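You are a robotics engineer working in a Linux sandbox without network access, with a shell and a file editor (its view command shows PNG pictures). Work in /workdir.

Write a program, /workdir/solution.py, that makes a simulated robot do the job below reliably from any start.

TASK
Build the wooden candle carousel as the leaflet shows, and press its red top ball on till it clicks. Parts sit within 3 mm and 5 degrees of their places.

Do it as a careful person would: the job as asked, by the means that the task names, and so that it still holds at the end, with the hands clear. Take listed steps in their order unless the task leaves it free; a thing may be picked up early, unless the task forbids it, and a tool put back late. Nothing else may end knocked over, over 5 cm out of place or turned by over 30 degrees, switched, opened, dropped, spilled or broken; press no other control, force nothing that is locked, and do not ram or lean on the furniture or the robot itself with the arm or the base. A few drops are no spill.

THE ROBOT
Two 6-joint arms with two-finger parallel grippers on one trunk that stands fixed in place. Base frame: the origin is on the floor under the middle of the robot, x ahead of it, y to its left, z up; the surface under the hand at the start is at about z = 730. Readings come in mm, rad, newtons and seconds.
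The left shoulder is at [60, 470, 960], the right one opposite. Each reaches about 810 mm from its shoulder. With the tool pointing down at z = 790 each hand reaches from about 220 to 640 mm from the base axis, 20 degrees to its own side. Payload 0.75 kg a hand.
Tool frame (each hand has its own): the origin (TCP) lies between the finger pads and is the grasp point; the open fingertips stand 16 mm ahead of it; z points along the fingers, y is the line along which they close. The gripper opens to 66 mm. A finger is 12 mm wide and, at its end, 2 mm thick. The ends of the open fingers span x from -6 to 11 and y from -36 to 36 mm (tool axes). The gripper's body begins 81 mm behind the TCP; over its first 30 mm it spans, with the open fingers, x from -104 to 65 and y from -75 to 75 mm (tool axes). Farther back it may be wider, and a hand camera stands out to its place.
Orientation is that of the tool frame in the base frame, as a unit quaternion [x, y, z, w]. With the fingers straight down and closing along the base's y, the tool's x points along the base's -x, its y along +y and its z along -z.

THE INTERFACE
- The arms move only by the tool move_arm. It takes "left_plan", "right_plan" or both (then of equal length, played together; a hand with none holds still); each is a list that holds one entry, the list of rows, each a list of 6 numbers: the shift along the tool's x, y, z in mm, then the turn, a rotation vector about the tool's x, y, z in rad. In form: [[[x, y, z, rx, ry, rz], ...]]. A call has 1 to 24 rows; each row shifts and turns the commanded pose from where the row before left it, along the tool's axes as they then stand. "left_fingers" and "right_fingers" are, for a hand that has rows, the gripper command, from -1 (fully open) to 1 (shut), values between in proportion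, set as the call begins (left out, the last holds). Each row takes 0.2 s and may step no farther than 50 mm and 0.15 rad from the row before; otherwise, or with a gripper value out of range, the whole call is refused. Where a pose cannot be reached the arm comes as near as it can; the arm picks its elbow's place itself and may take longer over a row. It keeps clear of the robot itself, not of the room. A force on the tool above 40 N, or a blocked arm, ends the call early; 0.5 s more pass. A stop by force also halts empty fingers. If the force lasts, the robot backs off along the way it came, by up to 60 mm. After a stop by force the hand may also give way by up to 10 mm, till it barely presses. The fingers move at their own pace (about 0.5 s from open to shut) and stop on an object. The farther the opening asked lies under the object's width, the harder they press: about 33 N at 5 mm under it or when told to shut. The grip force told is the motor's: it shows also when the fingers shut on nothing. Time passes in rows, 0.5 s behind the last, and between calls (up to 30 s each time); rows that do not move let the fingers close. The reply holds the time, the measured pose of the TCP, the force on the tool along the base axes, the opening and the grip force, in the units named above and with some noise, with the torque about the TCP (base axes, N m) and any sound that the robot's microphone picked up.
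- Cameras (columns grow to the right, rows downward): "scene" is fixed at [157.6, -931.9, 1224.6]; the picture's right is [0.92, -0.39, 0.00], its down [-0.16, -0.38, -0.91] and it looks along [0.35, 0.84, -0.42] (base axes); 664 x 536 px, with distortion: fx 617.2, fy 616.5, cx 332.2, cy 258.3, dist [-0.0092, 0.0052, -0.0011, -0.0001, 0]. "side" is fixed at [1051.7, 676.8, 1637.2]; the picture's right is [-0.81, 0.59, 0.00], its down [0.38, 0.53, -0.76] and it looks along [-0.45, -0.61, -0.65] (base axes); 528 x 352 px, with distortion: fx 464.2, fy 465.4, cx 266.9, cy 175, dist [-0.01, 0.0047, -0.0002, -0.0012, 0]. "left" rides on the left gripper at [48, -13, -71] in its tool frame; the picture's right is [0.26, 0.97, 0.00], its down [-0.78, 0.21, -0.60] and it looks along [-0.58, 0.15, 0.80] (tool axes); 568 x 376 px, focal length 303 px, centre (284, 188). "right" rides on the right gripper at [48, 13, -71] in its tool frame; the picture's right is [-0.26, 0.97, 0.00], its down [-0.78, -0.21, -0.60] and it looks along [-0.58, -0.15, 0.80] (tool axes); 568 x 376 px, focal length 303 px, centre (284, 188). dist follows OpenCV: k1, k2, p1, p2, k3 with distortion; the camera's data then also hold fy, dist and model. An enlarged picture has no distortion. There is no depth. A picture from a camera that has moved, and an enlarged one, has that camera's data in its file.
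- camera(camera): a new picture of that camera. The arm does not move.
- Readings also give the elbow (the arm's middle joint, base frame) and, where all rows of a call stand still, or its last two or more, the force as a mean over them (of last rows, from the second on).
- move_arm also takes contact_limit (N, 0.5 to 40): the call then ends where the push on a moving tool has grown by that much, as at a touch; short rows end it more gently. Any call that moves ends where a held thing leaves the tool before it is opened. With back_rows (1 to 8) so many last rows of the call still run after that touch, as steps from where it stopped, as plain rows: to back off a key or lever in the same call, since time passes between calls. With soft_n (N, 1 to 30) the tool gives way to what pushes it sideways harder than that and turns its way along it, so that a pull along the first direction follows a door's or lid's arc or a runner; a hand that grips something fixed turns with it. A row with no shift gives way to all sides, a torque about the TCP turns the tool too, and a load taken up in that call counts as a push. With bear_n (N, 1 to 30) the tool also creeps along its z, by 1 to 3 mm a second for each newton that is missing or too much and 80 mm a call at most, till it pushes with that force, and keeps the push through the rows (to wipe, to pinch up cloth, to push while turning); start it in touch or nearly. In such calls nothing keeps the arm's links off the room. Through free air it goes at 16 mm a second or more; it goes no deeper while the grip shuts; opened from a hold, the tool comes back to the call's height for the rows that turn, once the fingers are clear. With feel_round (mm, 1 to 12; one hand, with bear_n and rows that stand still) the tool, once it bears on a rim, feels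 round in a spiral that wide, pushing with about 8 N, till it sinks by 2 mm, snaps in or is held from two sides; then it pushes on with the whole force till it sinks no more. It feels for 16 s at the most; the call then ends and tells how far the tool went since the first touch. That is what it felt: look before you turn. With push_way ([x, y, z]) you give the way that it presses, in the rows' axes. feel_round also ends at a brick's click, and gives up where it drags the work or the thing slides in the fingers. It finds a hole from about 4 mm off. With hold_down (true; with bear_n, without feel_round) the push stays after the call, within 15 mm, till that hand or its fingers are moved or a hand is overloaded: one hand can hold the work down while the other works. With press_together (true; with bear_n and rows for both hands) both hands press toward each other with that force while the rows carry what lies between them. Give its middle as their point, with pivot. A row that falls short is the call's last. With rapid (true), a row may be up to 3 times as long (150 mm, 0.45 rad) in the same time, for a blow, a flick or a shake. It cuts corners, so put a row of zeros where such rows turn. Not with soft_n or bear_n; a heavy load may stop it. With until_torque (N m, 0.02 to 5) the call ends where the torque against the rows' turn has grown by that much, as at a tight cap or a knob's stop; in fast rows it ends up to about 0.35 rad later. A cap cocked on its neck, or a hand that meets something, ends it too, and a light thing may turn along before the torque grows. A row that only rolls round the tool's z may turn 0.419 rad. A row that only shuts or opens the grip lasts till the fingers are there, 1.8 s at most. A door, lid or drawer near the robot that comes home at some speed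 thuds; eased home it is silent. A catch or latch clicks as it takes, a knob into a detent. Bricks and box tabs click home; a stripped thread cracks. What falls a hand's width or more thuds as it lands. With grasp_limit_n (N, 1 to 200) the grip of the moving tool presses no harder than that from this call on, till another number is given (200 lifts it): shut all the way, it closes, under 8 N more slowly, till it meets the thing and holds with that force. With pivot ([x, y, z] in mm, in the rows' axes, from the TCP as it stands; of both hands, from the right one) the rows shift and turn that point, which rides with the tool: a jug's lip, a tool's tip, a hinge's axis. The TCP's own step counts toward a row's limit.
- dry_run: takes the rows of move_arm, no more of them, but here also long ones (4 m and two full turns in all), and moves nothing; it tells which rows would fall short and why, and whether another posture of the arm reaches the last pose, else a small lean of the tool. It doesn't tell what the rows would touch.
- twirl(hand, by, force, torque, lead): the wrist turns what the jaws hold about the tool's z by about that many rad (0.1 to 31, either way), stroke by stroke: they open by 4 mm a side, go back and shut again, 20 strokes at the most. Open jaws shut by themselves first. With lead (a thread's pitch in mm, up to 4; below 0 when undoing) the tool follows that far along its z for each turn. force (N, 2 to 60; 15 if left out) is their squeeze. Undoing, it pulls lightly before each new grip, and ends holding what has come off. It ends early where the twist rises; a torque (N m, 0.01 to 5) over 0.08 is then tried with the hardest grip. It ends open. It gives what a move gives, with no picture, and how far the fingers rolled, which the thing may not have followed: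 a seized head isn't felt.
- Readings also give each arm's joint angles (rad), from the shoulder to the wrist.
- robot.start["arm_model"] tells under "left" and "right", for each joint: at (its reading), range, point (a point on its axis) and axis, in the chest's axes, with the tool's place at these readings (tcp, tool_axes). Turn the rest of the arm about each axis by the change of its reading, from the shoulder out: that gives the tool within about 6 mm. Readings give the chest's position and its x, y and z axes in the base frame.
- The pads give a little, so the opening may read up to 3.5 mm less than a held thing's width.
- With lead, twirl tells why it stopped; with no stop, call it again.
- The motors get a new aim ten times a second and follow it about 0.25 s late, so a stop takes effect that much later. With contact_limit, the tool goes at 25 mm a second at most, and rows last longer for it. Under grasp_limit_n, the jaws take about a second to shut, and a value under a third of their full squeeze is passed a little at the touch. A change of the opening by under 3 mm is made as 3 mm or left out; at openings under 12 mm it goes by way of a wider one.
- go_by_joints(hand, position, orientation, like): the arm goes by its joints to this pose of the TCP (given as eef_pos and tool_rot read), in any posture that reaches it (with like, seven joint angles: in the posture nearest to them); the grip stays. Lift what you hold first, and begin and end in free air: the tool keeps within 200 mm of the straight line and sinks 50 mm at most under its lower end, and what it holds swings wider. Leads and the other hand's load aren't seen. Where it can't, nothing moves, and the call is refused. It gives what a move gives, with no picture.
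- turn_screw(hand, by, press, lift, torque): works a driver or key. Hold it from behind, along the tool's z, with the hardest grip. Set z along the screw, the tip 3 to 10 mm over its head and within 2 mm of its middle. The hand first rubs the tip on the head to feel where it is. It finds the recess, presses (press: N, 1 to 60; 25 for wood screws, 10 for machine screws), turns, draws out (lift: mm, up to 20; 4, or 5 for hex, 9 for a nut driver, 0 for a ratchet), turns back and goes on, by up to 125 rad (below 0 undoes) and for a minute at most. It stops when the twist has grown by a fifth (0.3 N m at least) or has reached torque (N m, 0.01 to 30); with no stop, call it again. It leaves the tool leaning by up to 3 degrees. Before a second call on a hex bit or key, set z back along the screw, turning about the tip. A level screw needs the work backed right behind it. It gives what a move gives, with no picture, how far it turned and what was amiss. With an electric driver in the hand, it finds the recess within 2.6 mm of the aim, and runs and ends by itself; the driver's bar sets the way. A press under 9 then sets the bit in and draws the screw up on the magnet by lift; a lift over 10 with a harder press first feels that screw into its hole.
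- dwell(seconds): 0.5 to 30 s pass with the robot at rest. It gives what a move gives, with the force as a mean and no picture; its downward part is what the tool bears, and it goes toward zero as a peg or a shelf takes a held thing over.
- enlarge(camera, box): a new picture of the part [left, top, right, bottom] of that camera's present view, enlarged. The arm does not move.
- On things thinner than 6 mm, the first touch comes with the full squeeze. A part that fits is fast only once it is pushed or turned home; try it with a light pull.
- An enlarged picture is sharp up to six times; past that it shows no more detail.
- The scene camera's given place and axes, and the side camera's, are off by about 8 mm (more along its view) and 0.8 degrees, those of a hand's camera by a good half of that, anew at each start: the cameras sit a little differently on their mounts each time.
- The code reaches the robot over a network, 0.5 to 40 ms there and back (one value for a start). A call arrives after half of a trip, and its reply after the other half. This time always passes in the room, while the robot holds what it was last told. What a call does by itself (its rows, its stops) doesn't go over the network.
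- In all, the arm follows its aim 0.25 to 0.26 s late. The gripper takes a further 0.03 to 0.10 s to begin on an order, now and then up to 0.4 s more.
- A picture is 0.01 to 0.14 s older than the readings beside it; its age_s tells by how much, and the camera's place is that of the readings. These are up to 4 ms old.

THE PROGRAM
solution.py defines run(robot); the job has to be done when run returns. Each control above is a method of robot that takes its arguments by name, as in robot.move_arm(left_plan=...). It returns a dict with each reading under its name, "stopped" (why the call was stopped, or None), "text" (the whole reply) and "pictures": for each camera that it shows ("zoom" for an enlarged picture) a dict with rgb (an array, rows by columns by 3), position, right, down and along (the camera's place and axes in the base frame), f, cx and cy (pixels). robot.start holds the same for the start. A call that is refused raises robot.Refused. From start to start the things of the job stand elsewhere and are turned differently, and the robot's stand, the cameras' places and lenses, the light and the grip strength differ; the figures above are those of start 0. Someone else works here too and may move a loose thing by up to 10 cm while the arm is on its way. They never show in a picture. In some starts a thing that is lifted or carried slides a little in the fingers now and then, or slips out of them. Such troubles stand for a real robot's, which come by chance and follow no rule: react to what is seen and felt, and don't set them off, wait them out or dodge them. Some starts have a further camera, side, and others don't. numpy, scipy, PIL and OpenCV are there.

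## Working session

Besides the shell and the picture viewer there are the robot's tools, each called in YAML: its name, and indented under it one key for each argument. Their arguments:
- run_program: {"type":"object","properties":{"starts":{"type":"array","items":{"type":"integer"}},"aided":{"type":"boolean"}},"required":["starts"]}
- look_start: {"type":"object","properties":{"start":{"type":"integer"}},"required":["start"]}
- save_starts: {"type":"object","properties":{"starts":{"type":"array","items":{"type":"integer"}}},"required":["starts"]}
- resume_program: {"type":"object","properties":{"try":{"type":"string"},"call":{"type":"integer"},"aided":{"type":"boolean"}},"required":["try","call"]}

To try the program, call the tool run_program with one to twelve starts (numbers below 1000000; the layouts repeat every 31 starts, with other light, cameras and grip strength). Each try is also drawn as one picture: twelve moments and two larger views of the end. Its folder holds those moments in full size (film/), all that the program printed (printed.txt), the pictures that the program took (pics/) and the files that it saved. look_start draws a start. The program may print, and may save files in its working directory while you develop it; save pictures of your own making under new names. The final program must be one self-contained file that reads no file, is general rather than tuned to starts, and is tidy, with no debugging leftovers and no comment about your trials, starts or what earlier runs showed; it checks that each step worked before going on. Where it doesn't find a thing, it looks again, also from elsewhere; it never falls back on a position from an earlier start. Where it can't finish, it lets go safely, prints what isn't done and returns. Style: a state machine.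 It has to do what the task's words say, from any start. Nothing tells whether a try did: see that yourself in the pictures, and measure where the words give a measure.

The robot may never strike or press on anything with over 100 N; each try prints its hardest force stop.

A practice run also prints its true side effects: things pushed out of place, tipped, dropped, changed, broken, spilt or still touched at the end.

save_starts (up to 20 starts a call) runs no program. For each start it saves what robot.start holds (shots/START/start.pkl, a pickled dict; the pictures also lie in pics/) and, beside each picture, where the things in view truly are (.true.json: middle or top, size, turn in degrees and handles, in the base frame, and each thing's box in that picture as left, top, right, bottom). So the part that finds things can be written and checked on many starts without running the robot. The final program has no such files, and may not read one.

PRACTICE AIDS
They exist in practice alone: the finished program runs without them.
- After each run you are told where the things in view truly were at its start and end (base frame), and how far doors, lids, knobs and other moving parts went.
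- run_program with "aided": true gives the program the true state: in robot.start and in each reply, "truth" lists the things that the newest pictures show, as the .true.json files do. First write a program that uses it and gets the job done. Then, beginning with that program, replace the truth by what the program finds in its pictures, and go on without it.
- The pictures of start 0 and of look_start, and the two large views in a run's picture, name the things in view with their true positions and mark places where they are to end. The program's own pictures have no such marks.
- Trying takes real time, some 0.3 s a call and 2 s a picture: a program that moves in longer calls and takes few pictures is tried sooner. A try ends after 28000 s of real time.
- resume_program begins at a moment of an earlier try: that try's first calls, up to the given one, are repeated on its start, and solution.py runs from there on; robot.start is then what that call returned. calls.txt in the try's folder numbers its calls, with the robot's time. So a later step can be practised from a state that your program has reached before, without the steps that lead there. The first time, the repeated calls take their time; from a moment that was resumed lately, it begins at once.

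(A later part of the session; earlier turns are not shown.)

```bash
cd /workdir && cat dev/k_job.py dev/z_dev.py
```

```text
# ---------------------------------------------------------------- the job

# Rounds of places to look at, beside the base and for the left hand; the right hand takes their mirror images.
OUTLOOKS = [[(-20, 180, 0), (90, 300, 0), (-110, 300, 0), (60, 60, 0)],
            [(-170, 120, 0), (-60, 430, 0), (150, 150, 0), (-40, 30, 0)],
            [(-170, 380, 0), (120, 430, 0), (200, 20, 0), (0, 250, 0)]]
PATIENCE = 7                  # setbacks in a row, and turns of a rotor, before it stops trying


class Job:
    """The state machine: each state does its step, checks it, and names the next state."""

    def __init__(self, robot):
        self.room, self.state = Room(robot), "survey"
        self.plan = None                               # what the next state is to carry out
        self.setback = None                            # the latest thing that went wrong
        self.setbacks = self.turns = self.best = 0     # counted since the work last got further than ever
        self.spurned = []                              # poses of the tool from which a grasp has failed
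        self.inspected = False

    def run(self):
        while self.state:
            checkpoint(self)  #dev
            try:
                self.state = getattr(self, self.state)()
            except (Setback, self.room.robot.Refused) as setback:
                note("SETBACK", setback)  #dev
                self.setback, self.setbacks = setback, self.setbacks + 1
                self.state = "recover" if self.setbacks <= PATIENCE and self.room.furniture else "give_up"

    def open_places(self):
        return [place for place in PLACES if all(part.place is not place for part in self.room.parts)]

    def take_stock(self):
        """Tells anew, from their poses, which parts sit in their places."""
        room = self.room
        for part in room.parts:
            part.place = None
        for place in PLACES:
            for part in room.parts:
                if part.name == place.kind and room.built(place.host) and room.sits(part, place):
                    part.place = place
                    break

    def look_from_above(self, outlooks):
        room, views = self.room, []
        for arm, side in zip(room.arms, (1, -1)):
            for x, y, z in outlooks:
                views += room.overlook(arm, apply(room.base.T, [x, side * y, z]))
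            room.travel(arm, REST, OPEN)
        return views

    # ---- states

    def survey(self):
        """Finds where the cameras, the base and the trays are."""
        room = self.room
        for arm in room.arms:
            room.find_mount(arm)
            arm.follow(np.linspace(arm.q, REST, 10))
        room.find_base(room.fixed[0])
        for camera in room.fixed[1:]:
            room.place_camera(camera)
        room.place_furniture(room.fixed_survey())
        return "search"

    def search(self):
        """Looks the table over, and from further places as long as a part is missing."""
        room, latest = self.room, []
        for arm in room.arms:
            room.travel(arm, REST, OPEN)
        room.follow_base()
        fixed = room.fixed_survey()
        Search(room, fixed).check_holders()
        for outlooks in OUTLOOKS:
            earlier, latest = latest, self.look_from_above(outlooks)
            search = Search(room, fixed + earlier + latest)
            search.review()
            missing = search.run()
            note("missing", missing)  #dev
            if not missing:
                break
        self.take_stock()
        return "choose"

    def choose(self):
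        """Picks the next step of the leaflet, and the way to do it."""
        room, places = self.room, self.open_places()
        kind = places[0].kind if places else None
        if len(PLACES) - len(places) > self.best:
            self.best, self.setbacks, self.turns, self.spurned = len(PLACES) - len(places), 0, 0, []
        for rotor in room.built("turntable") + room.built("hub"):
            if kind in ("post", "ball", None) and abs(room.askew(rotor)) > 2.2 * DEG and self.plan_turn(rotor, -room.askew(rotor)):
                return "turn"
        if kind is None:
            return "finish" if self.inspected else "inspect"
        self.inspected = False
        loose = [part for part in room.parts if part.name == kind and not part.place]
        if not loose:
            raise Setback(f"a {kind} is not to be found")
        cost, self.plan, angle = Planner(room, kind, self.turns < PATIENCE).best_pick(loose, self.spurned)
        note("plan", kind, cost, self.plan and self.plan.arm.hand, self.plan and tilt_of(self.plan), angle / DEG)  #dev
        if self.plan is None:
            raise Setback(f"no way to take the {kind}")
        return "turn" if angle and self.plan_turn(room.built(places[0].host)[0], angle) else "fetch"

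    def plan_turn(self, rotor, angle):
        angle, hold = best_stroke(self.room, rotor, angle) if self.turns < PATIENCE else (0, None)
        if hold is not None:
            self.plan, self.turns = (rotor, angle, hold), self.turns + 1
        return hold is not None

    def turn(self):
        turn_rotor(self.room, *self.plan)
        self.inspected = False
        return "choose"

    def fetch(self):
        self.spurned.append(self.plan.tool)
        grasp(self.room, self.plan)
        lift(self.room, self.plan)
        return "carry"

    def carry(self):
        """Decides where the held part goes next, now that it is seen how it lies in the hand."""
        room = self.room
        arm = next(arm for arm in room.arms if arm.held)
        planner = Planner(room, arm.held.name)
        cost, place, turned = planner.best_seat(arm)
        _, hold, posture, onward = planner.best_handover([(0, arm.hold)], min(cost, DETOUR_COST))
        note("carry", cost, _, hold and tilt_of(onward))  #dev
        if hold is not None:
            self.plan = hold, posture, onward
            return "hand_over"
        if cost > DETOUR_COST:
            return "put_aside"
        self.plan = Fitting(room, arm, place, turned)
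        return "fit"

    def hand_over(self):
        hand_over(self.room, *self.plan)
        return "carry"

    def fit(self):
        self.plan.run()
        self.plan.leave()
        return "choose"

    def put_aside(self):
        """Lays down what is held, to take it anew."""
        for arm in self.room.arms:
            if arm.hold:
                lay_down(self.room, arm.hold)
        self.setbacks += 1
        return "search"

    def recover(self):
        """Gets the hands free after a setback, and finds out what they still hold."""
        room = self.room
        reply = room.robot.dwell(seconds=0.5)
        for arm in room.arms:
            arm.read(reply)
            if arm.hold and arm.width < arm.hold.width - 6:
                room.parts.remove(arm.held)
                arm.hold = None
        if isinstance(self.setback, Stopped):
            self.setback.arm.retreat()
        for arm in sorted(room.arms, key=lambda arm: arm.hold is not None):
            room.come_clear(arm)
        for arm in room.arms:
            if arm.hold:
                if self.setbacks % 3 == 0:
                    return "put_aside"
                room.follow_base()
                Look(room, [arm], arm.held, arm.held.middle).fit_held(arm)
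                return "carry"
        return "search"

    def inspect(self):
        """Looks the finished carousel over."""
        room = self.room
        views = self.look_from_above([(0, 30, 150), (0, 30, 60)])
        Search(room, views + [room.shoot(camera, apply(room.base.T, 100 * Z), 130) for camera in room.fixed]).review()
        self.take_stock()
        self.inspected = True
        if self.open_places():
            raise Setback(f"a {self.open_places()[0].kind} does not sit in its place")
        return "choose"

    def finish(self):
        for arm in self.room.arms:
            self.room.travel(arm, REST, OPEN)
        print("The carousel is built, and its top ball has clicked on.")

    def give_up(self):
        """Lets go of what is held, clears the hands and tells what is left to do."""
        room = self.room
        for arm in room.arms:
            for step in (lambda: arm.hold and lay_down(room, arm.hold), lambda: room.come_clear(arm), lambda: room.travel(arm, REST)):
                try:
                    room.furniture and step()
                except (Setback, room.robot.Refused) as setback:
                    print("Could not clear the", arm.hand, "hand:", setback)
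        print(f"Stopped, as {self.setback}. Not built in:", ", ".join(place.kind for place in self.open_places()))


def run(robot):
    Job(robot).run()


# ---- dev only
import pickle as _pk, os as _os, time as _tm, json as _js, sys as _sys, re as _re
np.set_printoptions(suppress=True, linewidth=220, precision=2)
DEV = dict(calls=0, out=None, t0=_tm.time(), sim=0.0, looks=0, cfg={})


def note(*a):
    if DEV['out']:
        print('[%d %.0fs %.0fr]' % (DEV['calls'], DEV['sim'], _tm.time() - DEV['t0']), *[np.round(np.array(x, float), 2).tolist() if isinstance(x, (float, np.floating, tuple)) else x for x in a], file=DEV['out'], flush=True)


def miss(A, B, about):
    return (step_between(B, A, about) * [1, 1, 1, 1 / DEG, 1 / DEG, 1 / DEG]).round(1).tolist()


def tilt_of(hold):
    T = hold.T
    return int(round(np.arctan2(np.hypot(T[0, 2], T[1, 2]), -T[2, 2]) / DEG)) * (1 if T[2, 0] > 0 else -1)


def said(arm, reply):
    extra = [l for l in reply['text'].split('\n') if l and not _re.match(r'(time_s|left_|right_|chest|truth|\w+ joints allow)', l)]
    if extra: note('said', arm.hand, extra)
    if DEV['cfg'].get('forces'): note('force', reply[arm.hand + '_wrist_force'], reply[arm.hand + '_width'])


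def logged(arm, path, driven, free):
    if DEV['out']:
        with open('moves.txt', 'a') as f:
            print(HANDS.index(arm.hand), int(free), int(arm.hold is not None), *path[0], *path[-1], *arm.command, *arm.q, *(arm.way * driven), *(path[-1] - path[-2]), file=f)


def sketch(look):
    ims = []
    for v in look.views:
        im = np.clip(v.rgb, 0, 255).astype(np.uint8)[..., ::-1].copy()
        for c in contours([v], look.others + [look.part], look.bodies, 300):
            c.scan(4); ok = ((abs(c.offset) < 1.6) & (c.merit > 0.25)).any(1)
            for u, o in zip(c.origin, ok):
                col = ((0, 255, 0) if o else (0, 0, 255)) if c.body is look.part else ((255, 255, 0) if o else (255, 0, 255))
                cv2.circle(im, tuple((u * 16).astype(int)), 16, col, -1, cv2.LINE_AA, 4)
        cv2.putText(im, v.camera.name, (3, 14), 0, 0.5, (0, 255, 255), 1)
        ims.append(cv2.resize(im, (568, 376), interpolation=cv2.INTER_AREA))
    while len(ims) % 3: ims.append(ims[0] * 0)
    return np.vstack([np.hstack(ims[k:k + 3]) for k in range(0, len(ims), 3)])


def looked(look):
    per = ['%s%.2f/%d' % (v.camera.name[:2], *agreement([v], [look.part], look.bodies)) for v in look.views]
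    low = sorted((s, int(n), b.name) for b in look.others for s, n in [agreement(look.wide, [b], look.bodies)] if n > 2 * b.shape.radius + 100)[:1]
    note('look', look.part.name, '%.2f' % agreement(look.views, [look.part], look.bodies)[0], ' '.join(per), 'low', *['%.2f/%d %s' % l for l in low], 'sd', np.sqrt(np.diag(look.part.spread))[:3].round(2).tolist())
    if DEV['out']:
        cv2.imwrite('look%04d.jpg' % DEV['calls'], sketch(look), [cv2.IMWRITE_JPEG_QUALITY, 85])


class _Counting:
    def __init__(self, robot): self._r = robot
    def __getattr__(self, name):
        f = getattr(self._r, name)
        if name in ('start', 'Refused'): return f
        def call(**kw):
            DEV['calls'] += 1
            r = f(**kw)
            DEV['sim'] = r.get('time_s', DEV['sim'])
            return r
        return call


def _ids():
    table = {'place%d' % k: p for k, p in enumerate(PLACES)}
    table.update({'shape' + k: s for k, s in SHAPES.items()})
    table.update({'class' + k: c for k, c in globals().items() if isinstance(c, type) and c.__module__ == Job.__module__})
    return table


def dump_job(job, path):
    back = {id(v): k for k, v in _ids().items()}
    class P(_pk.Pickler):
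        def persistent_id(self, o):
            if o is job.room.robot: return 'robot'
            if o is job.room.lenses: return 'lenses'
            return back.get(id(o))
    with open(path, 'wb') as f: P(f, 1).dump(job)


def load_job(path, robot):
    table = _ids(); table['robot'] = robot
    table['lenses'] = _pk.load(open(_os.path.dirname(path) + '/lenses.pkl', 'rb'))
    class U(_pk.Unpickler):
        def persistent_load(self, k): return table[k]
    return U(open(path, 'rb')).load()


def checkpoint(job):
    note('=====', job.state)
    dump_job(job, 'ck%04d_%s.pkl' % (DEV['calls'], job.state))
    cfg = DEV['cfg']
    built = sum(bool(p.place) for p in job.room.parts)
    DEV['states'] = DEV.get('states', 0) + 1
    if built >= cfg.get('until', 99) or DEV['states'] > cfg.get('states', 9999) or _os.path.exists('/workdir/STOP'):
        raise _Stop()


class _Stop(Exception):
    pass


def run(robot):
    DEV['out'] = open('log.txt', 'w')
    cfg = DEV['cfg'] = _js.load(open('/workdir/cfg.json'))
    robot = _Counting(robot)
    if cfg.get('resume'):
        job = load_job('/workdir/' + cfg['resume'], robot)
        DEV['calls'] = int(_re.search(r'ck(\d+)', cfg['resume']).group(1))
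        for a in job.room.arms: a.__dict__.setdefault('trail', np.array([a.q])); a.__dict__.setdefault('clicked', False)
        for k, v in dict(setback=None, setbacks=0, turns=0, best=0, spurned=[], inspected=False).items(): job.__dict__.setdefault(k, v)
        if cfg.get('state'): job.state = cfg['state']
    else:
        job = Job(robot)
    _pk.dump(job.room.lenses, open('lenses.pkl', 'wb'))
    try:
        if cfg.get('script'): exec(open('/workdir/' + cfg['script']).read(), dict(globals(), job=job, room=job.room, robot=robot))
        else: job.run()
    except _Stop: pass
    except Exception:
        import traceback; traceback.print_exc(file=DEV['out']); DEV['out'].flush(); print('crashed')
    for b in job.room.bodies() if job.room.base else []:
        if b.place or b is job.room.base: note('end', b.name, apply(inv(job.room.base.T), b.p).round(1).tolist() if b.place else b.p.round(1).tolist(), 'tilt %.1f' % (angle_between(b.up, Z) / DEG), 'head %.1f' % (heading(inv(job.room.base.T) @ b.T) / DEG))
```

run_program:
  starts: [17,0]

```text
start 17: the program ran to its end; ended at 1299 s after 1131 calls; force stops 0; side effects: cc vane is still touched; picture: runs/024_start17/film.png
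truly, at the start (base frame, mm): carousel base middle [535.0, 0.0, 744.0], turned -90.0 degrees; carousel turntable middle [605.0, -327.0, 829.0], turned -90.0 degrees; little fir tree middle [560.0, 207.0, 767.0], turned -90.0 degrees; turned post middle [470.0, -172.0, 811.0], turned -90.0 degrees; small red candle middle [405.0, -172.0, 773.0], turned -90.0 degrees; little fir tree middle [560.0, 152.0, 767.0], turned -90.0 degrees; turned post middle [470.0, -252.0, 811.0], turned -90.0 degrees; small red candle middle [405.0, -252.0, 773.0], turned -90.0 degrees; little fir tree middle [620.0, 180.0, 767.0], turned -90.0 degrees; turned post middle [470.0, -332.0, 811.0], turned -90.0 degrees; small red candle middle [405.0, -332.0, 773.0], turned -90.0 degrees; three-armed top frame middle [592.0, -200.0, 751.0], turned -90.0 degrees; vane hub middle [364.0, 121.0, 746.0], turned 121.0 degrees; wooden vane middle [400.0, 310.0, 756.0], turned -90.0 degrees; wooden vane middle [446.0, 310.0, 756.0], turned -90.0 degrees; wooden vane middle [492.0, 310.0, 756.0], turned -90.0 degrees
truly, at the end (base frame, mm): carousel base middle [579.0, -39.0, 744.0], turned -101.0 degrees; carousel turntable middle [579.0, -39.0, 838.0], turned 146.0 degrees; little fir tree middle [591.0, -62.0, 795.0], turned 43.0 degrees; turned post middle [636.0, -50.0, 820.0], turned 175.0 degrees; small red candle middle [603.0, -110.0, 781.0], turned 35.0 degrees; little fir tree middle [593.0, -18.0, 795.0], turned 117.0 degrees; turned post middle [560.0, 16.0, 820.0], turned 146.0 degrees; small red candle middle [628.0, 18.0, 781.0], turned 153.0 degrees; little fir tree middle [554.0, -37.0, 795.0], turned -137.0 degrees; turned post middle [541.0, -83.0, 820.0], turned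 -154.0 degrees; small red candle middle [505.0, -24.0, 781.0], turned 94.0 degrees; three-armed top frame middle [593.0, -42.0, 888.0], turned -101.0 degrees; vane hub middle [579.0, -39.0, 911.0], turned -154.0 degrees; wooden vane middle [301.0, 470.0, 1196.0], turned -177.0 degrees; wooden vane middle [560.0, 127.0, 768.0], turned 130.0 degrees; wooden vane middle [525.0, 99.0, 768.0], turned 128.0 degrees
Could not clear the left hand: the base is no longer where it was
Stopped, as the base is no longer where it was. Not built in: vane, vane, vane, vane, vane, vane, ball

start 0: the program ran to its end; ended at 9697 s after 6495 calls; force stops 0; side effects: none; picture: runs/024_start0/film.png
truly, at the start (base frame, mm): carousel base middle [535.0, -150.0, 744.0], turned -90.0 degrees; carousel turntable middle [607.0, -468.0, 829.0], turned -90.0 degrees; little fir tree middle [560.0, 57.0, 767.0], turned -90.0 degrees; turned post middle [471.0, -314.0, 811.0], turned -90.0 degrees; small red candle middle [406.0, -314.0, 773.0], turned -90.0 degrees; little fir tree middle [560.0, 2.0, 767.0], turned -90.0 degrees; turned post middle [471.0, -394.0, 811.0], turned -90.0 degrees; small red candle middle [406.0, -394.0, 773.0], turned -90.0 degrees; little fir tree middle [663.0, 241.0, 759.0], turned -114.0 degrees; turned post middle [472.0, -474.0, 811.0], turned -90.0 degrees; small red candle middle [407.0, -474.0, 773.0], turned -90.0 degrees; three-armed top frame middle [593.0, -341.0, 751.0], turned -90.0 degrees; vane hub middle [388.0, 18.0, 747.0], turned 85.0 degrees; wooden vane middle [354.0, 141.0, 738.0], turned -96.0 degrees; wooden vane middle [446.0, 160.0, 756.0], turned -90.0 degrees; wooden vane middle [492.0, 160.0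, 756.0], turned -90.0 degrees
truly, at the end (base frame, mm): carousel base middle [536.0, -151.0, 744.0], turned -91.0 degrees; carousel turntable middle [536.0, -151.0, 838.0], turned 29.0 degrees; little fir tree middle [550.0, -129.0, 795.0], turned 89.0 degrees; turned post middle [594.0, -152.0, 820.0], turned -122.0 degrees; small red candle middle [537.0, -452.0, 773.0], turned 74.0 degrees; little fir tree middle [549.0, -174.0, 795.0], turned 1.0 degrees; turned post middle [507.0, -101.0, 820.0], turned 119.0 degrees; small red candle middle [573.0, -217.0, 781.0], turned -150.0 degrees; little fir tree middle [510.0, -151.0, 795.0], turned -37.0 degrees; turned post middle [506.0, -201.0, 820.0], turned -120.0 degrees; small red candle middle [461.0, -151.0, 781.0], turned 105.0 degrees; three-armed top frame middle [551.0, -151.0, 888.0], turned -91.0 degrees; vane hub middle [388.0, 18.0, 747.0], turned 85.0 degrees; wooden vane middle [354.0, 141.0, 738.0], turned -96.0 degrees; wooden vane middle [446.0, 160.0, 756.0], turned -90.0 degrees; wooden vane middle [492.0, 160.0, 756.0], turned -90.0 degrees
Stopped, as the base is no longer where it was. Not built in: candle, hub, vane, vane, vane, vane, vane, vane, ball
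```

```bash
cd /workdir && ./sm runs/024_start17 runs/024_start0 | cut -c1-220 | head -150
```

```text
runs/024_start17Traceback (most recent call last):
  File "/workdir/./sm", line 6, in <module>
    for l in open(f'/workdir/runs/{r}/log.txt'):
             ~~~~^^^^^^^^^^^^^^^^^^^^^^^^^^^^^^
FileNotFoundError: [Errno 2] No such file or directory: '/workdir/runs/runs/024_start17/log.txt'
```

View /workdir/runs/024_start17/film.png

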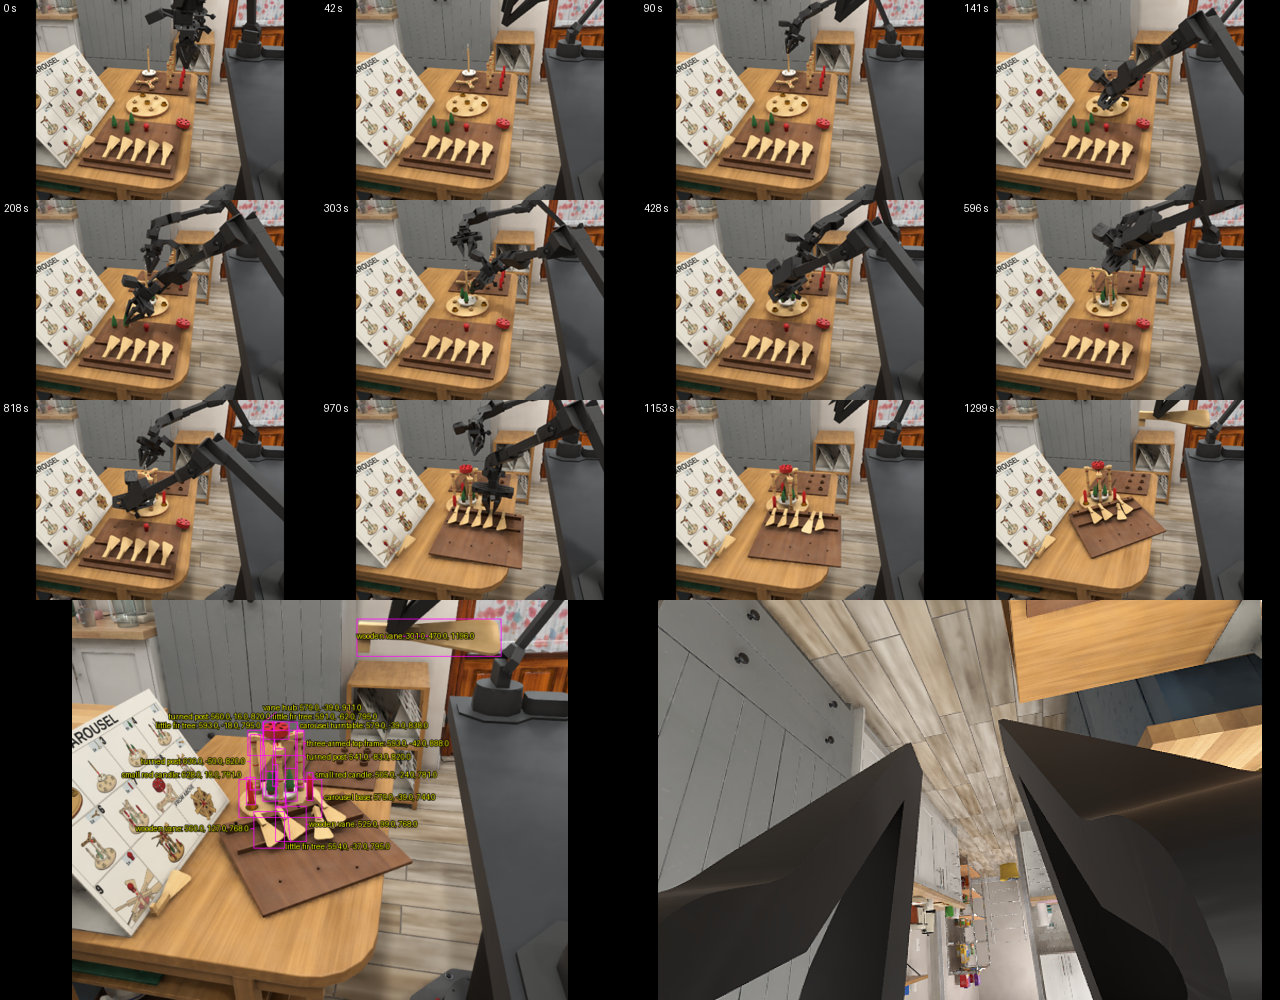

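```bash
cd /workdir && ./sm 024_start17 | cut -c1-200; ls runs/024_start17/film; grep -n "=====" runs/024_start17/log.txt | tail -40
```

```text
024_start17
 0-121 155r turntable r-30(0.4) seen4 st16 push3 low0.9 [0.0 -0.1 0.2 -0.2 0.0 -0.9] True
 121-181 76r tree l45(1.13) seen5 st7 push low0.81 [0.3 0.0 0.1 0.0 -0.0 0.4] True
 181-237 79r tree l-45(1.86) seen4 st10 push low0.86 [-0.0 0.0 0.1 0.0 -0.1 0.7] True
 237-305 96r tree l30(4.06)@-120.0 tree l-45(1.82) seen4 st9 push low0.81 [0.0 0.2 -0.0 -0.1 -0.1 1.9] True 253:EV turned -80.0 [np.float64(35.57640362012645)]
 305-440 160r post r-30(0.36) seen11 st34 push3 low0.83 [0.4 -0.1 0.1 0.3 -0.3 -0.6] True 325:EV turned -33.78 [np.float64(0.15648824082599896)]
 440-499 85r post r45(0.52) seen5 st10 push low0.81 [0.3 0.2 0.1 0.3 0.1 0.4] True
 499-550 61r post r45(1.33) seen4 st9 push low0.78 [0.1 -0.2 0.2 -0.0 0.0 0.2] True
 550-653 118r frame r-30(2.22) seen9 st31 push low0.87 [0.0 -0.1 0.0 0.0 -0.1 0.2] True
 653-718 85r candle r30(0.51) seen6 st19 push low0.78 [0.2 -0.1 -0.5 0.1 0.3 0.7] True
 718-782 100r candle r45(0.78) seen5 st11 push low0.87 [0.2 0.2 -0.0 -0.2 0.1 -0.0] True
 782-864 126r candle r30(10.55) seen5 st12 push low0.84 [-0.0 0.0 0.2 0.2 0.2 0.9] True HO
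 864-926 95r hub l-45(1.15) seen4 st13 push low0.83 [0.4 -0.2 -0.0 -0.1 -0.1 0.2] True
 926-1131 683r vane l-30(1.01) vane l-30(0.82) seen0 st0 944:said left ['heard: thud'] 951:SETBACK the base is no longer where it was 964:SETBACK the base is no longer where it was 971:SETBACK the bas
 total 1299s 1919r
00_0s.png
01_42s.png
02_90s.png
03_141s.png
04_208s.png
05_303s.png
06_428s.png
07_596s.png
08_818s.png
09_970s.png
10_1153s.png
11_1299s.png
352:[653 617s 830r] ===== choose
354:[653 617s 835r] ===== fetch
359:[665 635s 849r] ===== carry
361:[665 635s 851r] ===== fit
395:[718 679s 915r] ===== choose
397:[718 679s 918r] ===== fetch
402:[730 693s 930r] ===== carry
404:[730 693s 931r] ===== fit
428:[782 737s 1015r] ===== choose
430:[782 737s 1022r] ===== fetch
435:[794 760s 1039r] ===== carry
437:[794 760s 1043r] ===== hand_over
442:[818 794s 1079r] ===== carry
444:[818 794s 1079r] ===== fit
469:[864 826s 1142r] ===== choose
471:[864 826s 1143r] ===== fetch
476:[878 841s 1157r] ===== carry
478:[878 841s 1158r] ===== fit
502:[926 879s 1236r] ===== choose
504:[926 879s 1244r] ===== fetch
509:[942 905s 1269r] ===== carry
511:[942 905s 1269r] ===== fit
515:[951 920s 1312r] ===== recover
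517:[959 928s 1377r] ===== carry
519:[959 928s 1378r] ===== put_aside
522:[964 952s 1395r] ===== recover
525:[971 954s 1464r] ===== recover
526:[972 973s 1470r] ===== put_aside
529:[977 975s 1480r] ===== recover
531:[984 978s 1512r] ===== carry
533:[984 978s 1513r] ===== put_aside
535:[992 1004s 1531r] ===== search
594:[1088 1215s 1765r] ===== choose
596:[1088 1215s 1773r] ===== fetch
602:[1101 1245s 1804r] ===== recover
603:[1102 1247s 1806r] ===== put_aside
606:[1107 1250s 1819r] ===== recover
608:[1114 1253s 1841r] ===== carry
610:[1114 1253s 1848r] ===== hand_over
613:[1123 1277s 1895r] ===== give_up
```

```bash
cd /workdir && sed -n 500,625p runs/024_start17/log.txt | grep -v "^\[[0-9]* [0-9]*s [0-9]*r\] \(found\|try\)" | cut -c1-200 | awk 'NR<45 || NR>92'; sed -n 925,955p runs/024_start17/calls.txt | cut -c1-160
```

```text
[926 879s 1235r] look hub 0.92 sc0.95/843 si0.95/1074 le0.90/682 le0.97/1248 ri0.84/640 ri0.88/1532 low 0.86/1048 stand tray sd [0.19, 0.19, 0.06]
[926 879s 1236r] built [0.4, -0.2, -0.0, -0.1, -0.1, 0.2] True
[926 879s 1236r] ===== choose
[926 879s 1244r] plan vane 1.01 left -30 0.0
[926 879s 1244r] ===== fetch
[931 895s 1257r] look vane 0.90 sc0.90/822 si0.88/421 le0.88/406 le0.93/728 low 0.81/5166 rack tray sd [0.06, 0.18, 0.13]
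[935 901s 1260r] at grasp [-0.5, -0.0, -1.1, 0.6, -0.6, -0.3]
[936 903s 1262r] width 11.3 of 12.2
[942 905s 1269r] look vane 0.89 sc0.84/724 si0.74/208 le0.95/489 le0.96/531 low 0.04/188 ball sd [0.16, 0.31, 0.19]
[942 905s 1269r] ===== carry
[942 905s 1269r] carry 0.4 0.4 None
[942 905s 1269r] ===== fit
[944 916s 1287r] said left ['heard: thud']
[951 920s 1311r] look vane 0.75 sc0.82/780 si0.45/272 le0.86/493 le0.83/705 ri0.67/332 ri0.66/629 low 0.00/148 ball sd [0.34, 0.4, 0.28]
[951 920s 1312r] SETBACK the base is no longer where it was
[951 920s 1312r] ===== recover
[959 928s 1377r] look vane 0.69 sc0.51/886 si0.67/341 le0.83/469 le0.87/498 low 0.02/1561 hub sd [0.46, 0.46, 0.39]
[959 928s 1377r] ===== carry
[959 928s 1378r] carry inf 25.0 None
[959 928s 1378r] ===== put_aside
[964 952s 1395r] look vane 0.67 sc0.08/634 si0.80/568 le0.93/508 le0.94/633 low 0.00/440 ball sd [0.35, 0.37, 0.44]
[964 952s 1395r] SETBACK the base is no longer where it was
[964 952s 1395r] ===== recover
[971 954s 1464r] look vane 0.88 sc0.91/632 si0.76/592 le0.88/501 le0.95/613 low 0.00/427 ball sd [0.3, 0.36, 0.37]
[971 954s 1464r] SETBACK the base is no longer where it was
[971 954s 1464r] ===== recover
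[972 973s 1470r] ===== put_aside
[977 975s 1480r] look vane 0.90 sc0.92/638 si0.92/471 le0.87/439 le0.88/553 low 0.00/727 ball sd [0.31, 0.37, 0.35]
[977 975s 1480r] SETBACK the base is no longer where it was
[977 975s 1480r] ===== recover
[984 978s 1512r] look vane 0.94 sc0.94/650 si0.97/500 le0.89/459 le0.94/571 low 0.00/742 ball sd [0.28, 0.34, 0.27]
[984 978s 1512r] ===== carry
[984 978s 1513r] carry inf 25.0 None
[984 978s 1513r] ===== put_aside
[989 997s 1520r] look vane 0.90 sc0.94/626 si0.90/590 le0.85/463 le0.90/563 low 0.00/308 ball sd [0.31, 0.31, 0.26]
[992 1004s 1531r] ===== search
[1028 1056s 1586r]    review turntable 0.84 1748.0
[1028 1056s 1586r]    review post 0.83 1844.0
[1028 1056s 1586r]    review post 0.81 1964.0
[1028 1056s 1586r]    review post 0.84 1768.0
[1028 1056s 1586r]    review frame 0.83 2684.52
[1028 1056s 1586r]    review vane 0.22 1024.0
[1028 1056s 1586r]    review vane 0.2 1100.8
[1028 1056s 1586r]    review vane 0.24 1103.6
[1088 1215s 1763r]    review vane 0.81 1619.6
[1088 1215s 1765r] missing ['ball']
[1088 1215s 1765r] ===== choose
[1088 1215s 1773r] plan vane 0.82 left -30 0.0
[1088 1215s 1773r] ===== fetch
[1093 1236s 1789r] look vane 0.91 sc0.93/687 si0.89/570 le0.86/392 le0.92/711 low 0.14/1378 rack tray sd [0.09, 0.25, 0.15]
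[1095 1240s 1792r] at grasp [-0.4, -0.0, 1.0, -0.1, -0.0, -0.2]
[1096 1242s 1796r] width 10.9 of 12.2
[1101 1245s 1804r] look vane 0.93 sc0.99/428 le0.91/461 le0.92/516 low 0.06/715 vane sd [0.33, 0.89, 0.51]
[1101 1245s 1804r] SETBACK the base is no longer where it was
[1101 1245s 1804r] ===== recover
[1102 1247s 1806r] ===== put_aside
[1107 1250s 1819r] look vane 0.84 sc0.95/470 si0.68/463 le0.84/568 le0.86/633 low 0.00/374 candle sd [0.37, 0.54, 0.38]
[1107 1250s 1819r] SETBACK the base is no longer where it was
[1107 1250s 1819r] ===== recover
[1114 1253s 1841r] look vane 0.77 sc0.94/487 si0.50/457 le0.81/575 le0.81/597 low 0.09/822 vane sd [0.34, 0.5, 0.34]
[1114 1253s 1841r] ===== carry
[1114 1253s 1848r] carry inf 18.26 45
[1114 1253s 1848r] ===== hand_over
[1123 1277s 1895r] look vane 0.87 sc0.88/735 si0.91/350 ri0.82/286 ri0.88/428 le0.86/440 le0.86/543 low 0.11/992 vane sd [0.23, 0.27, 0.22]
[1123 1277s 1895r] SETBACK the base is no longer where it was
[1123 1277s 1895r] ===== give_up
[1128 1285s 1905r] look vane 0.83 sc0.67/480 si0.91/413 le0.89/447 le0.86/471 low 0.12/405 vane sd [0.21, 0.38, 0.28]
[1131 1299s 1919r] end base [572.1, -40.5, 729.9] tilt 0.0 head 0.0
[1131 1299s 1919r] end turntable [-0.3, 0.0, 17.7] tilt 0.4 head -50.1
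[1131 1299s 1919r] end post [58.0, -0.2, 18.5] tilt 0.1 head -74.7
[1131 1299s 1919r] end post [-29.2, 50.4, 18.5] tilt 0.2 head -119.7
[1131 1299s 1919r] end post [-29.2, -50.3, 18.6] tilt 0.2 head -45.5
[1131 1299s 1919r] end frame [-0.1, -0.5, 153.2] tilt 0.2 head -0.0
[1131 1299s 1919r] end tree [8.5, 24.3, 35.4] tilt 0.3 head -139.6
[1131 1299s 1919r] end tree [16.6, -20.2, 35.6] tilt 0.5 head 145.7
[1131 1299s 1919r] end tree [-25.4, -4.5, 35.5] tilt 0.5 head -33.2
[1131 1299s 1919r] end candle [36.9, -65.6, 15.4] tilt 0.4 head 135.0
[1131 1299s 1919r] end candle [37.7, 65.2, 15.5] tilt 0.2 head -104.0
925 879.1 s enlarge
926 879.4 s enlarge
927 895.4 s move_arm
928 895.4 s enlarge
929 895.5 s enlarge
930 895.5 s enlarge
931 895.7 s enlarge
932 898.2 s move_arm
933 899.7 s move_arm
934 900.5 s move_arm
935 901.2 s move_arm
936 902.7 s move_arm
937 904.3 s move_arm
938 905.4 s move_arm
939 905.4 s enlarge
940 905.5 s enlarge
941 905.5 s enlarge
942 905.8 s enlarge
943 910.7 s move_arm
944 915.7 s move_arm
945 919.6 s move_arm
946 919.6 s enlarge
947 919.6 s enlarge
948 919.7 s enlarge
949 920.0 s enlarge
950 920.0 s enlarge
951 920.4 s enlarge
952 926.1 s dwell
953 927.7 s move_arm
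954 927.7 s enlarge
955 927.8 s enlarge
```

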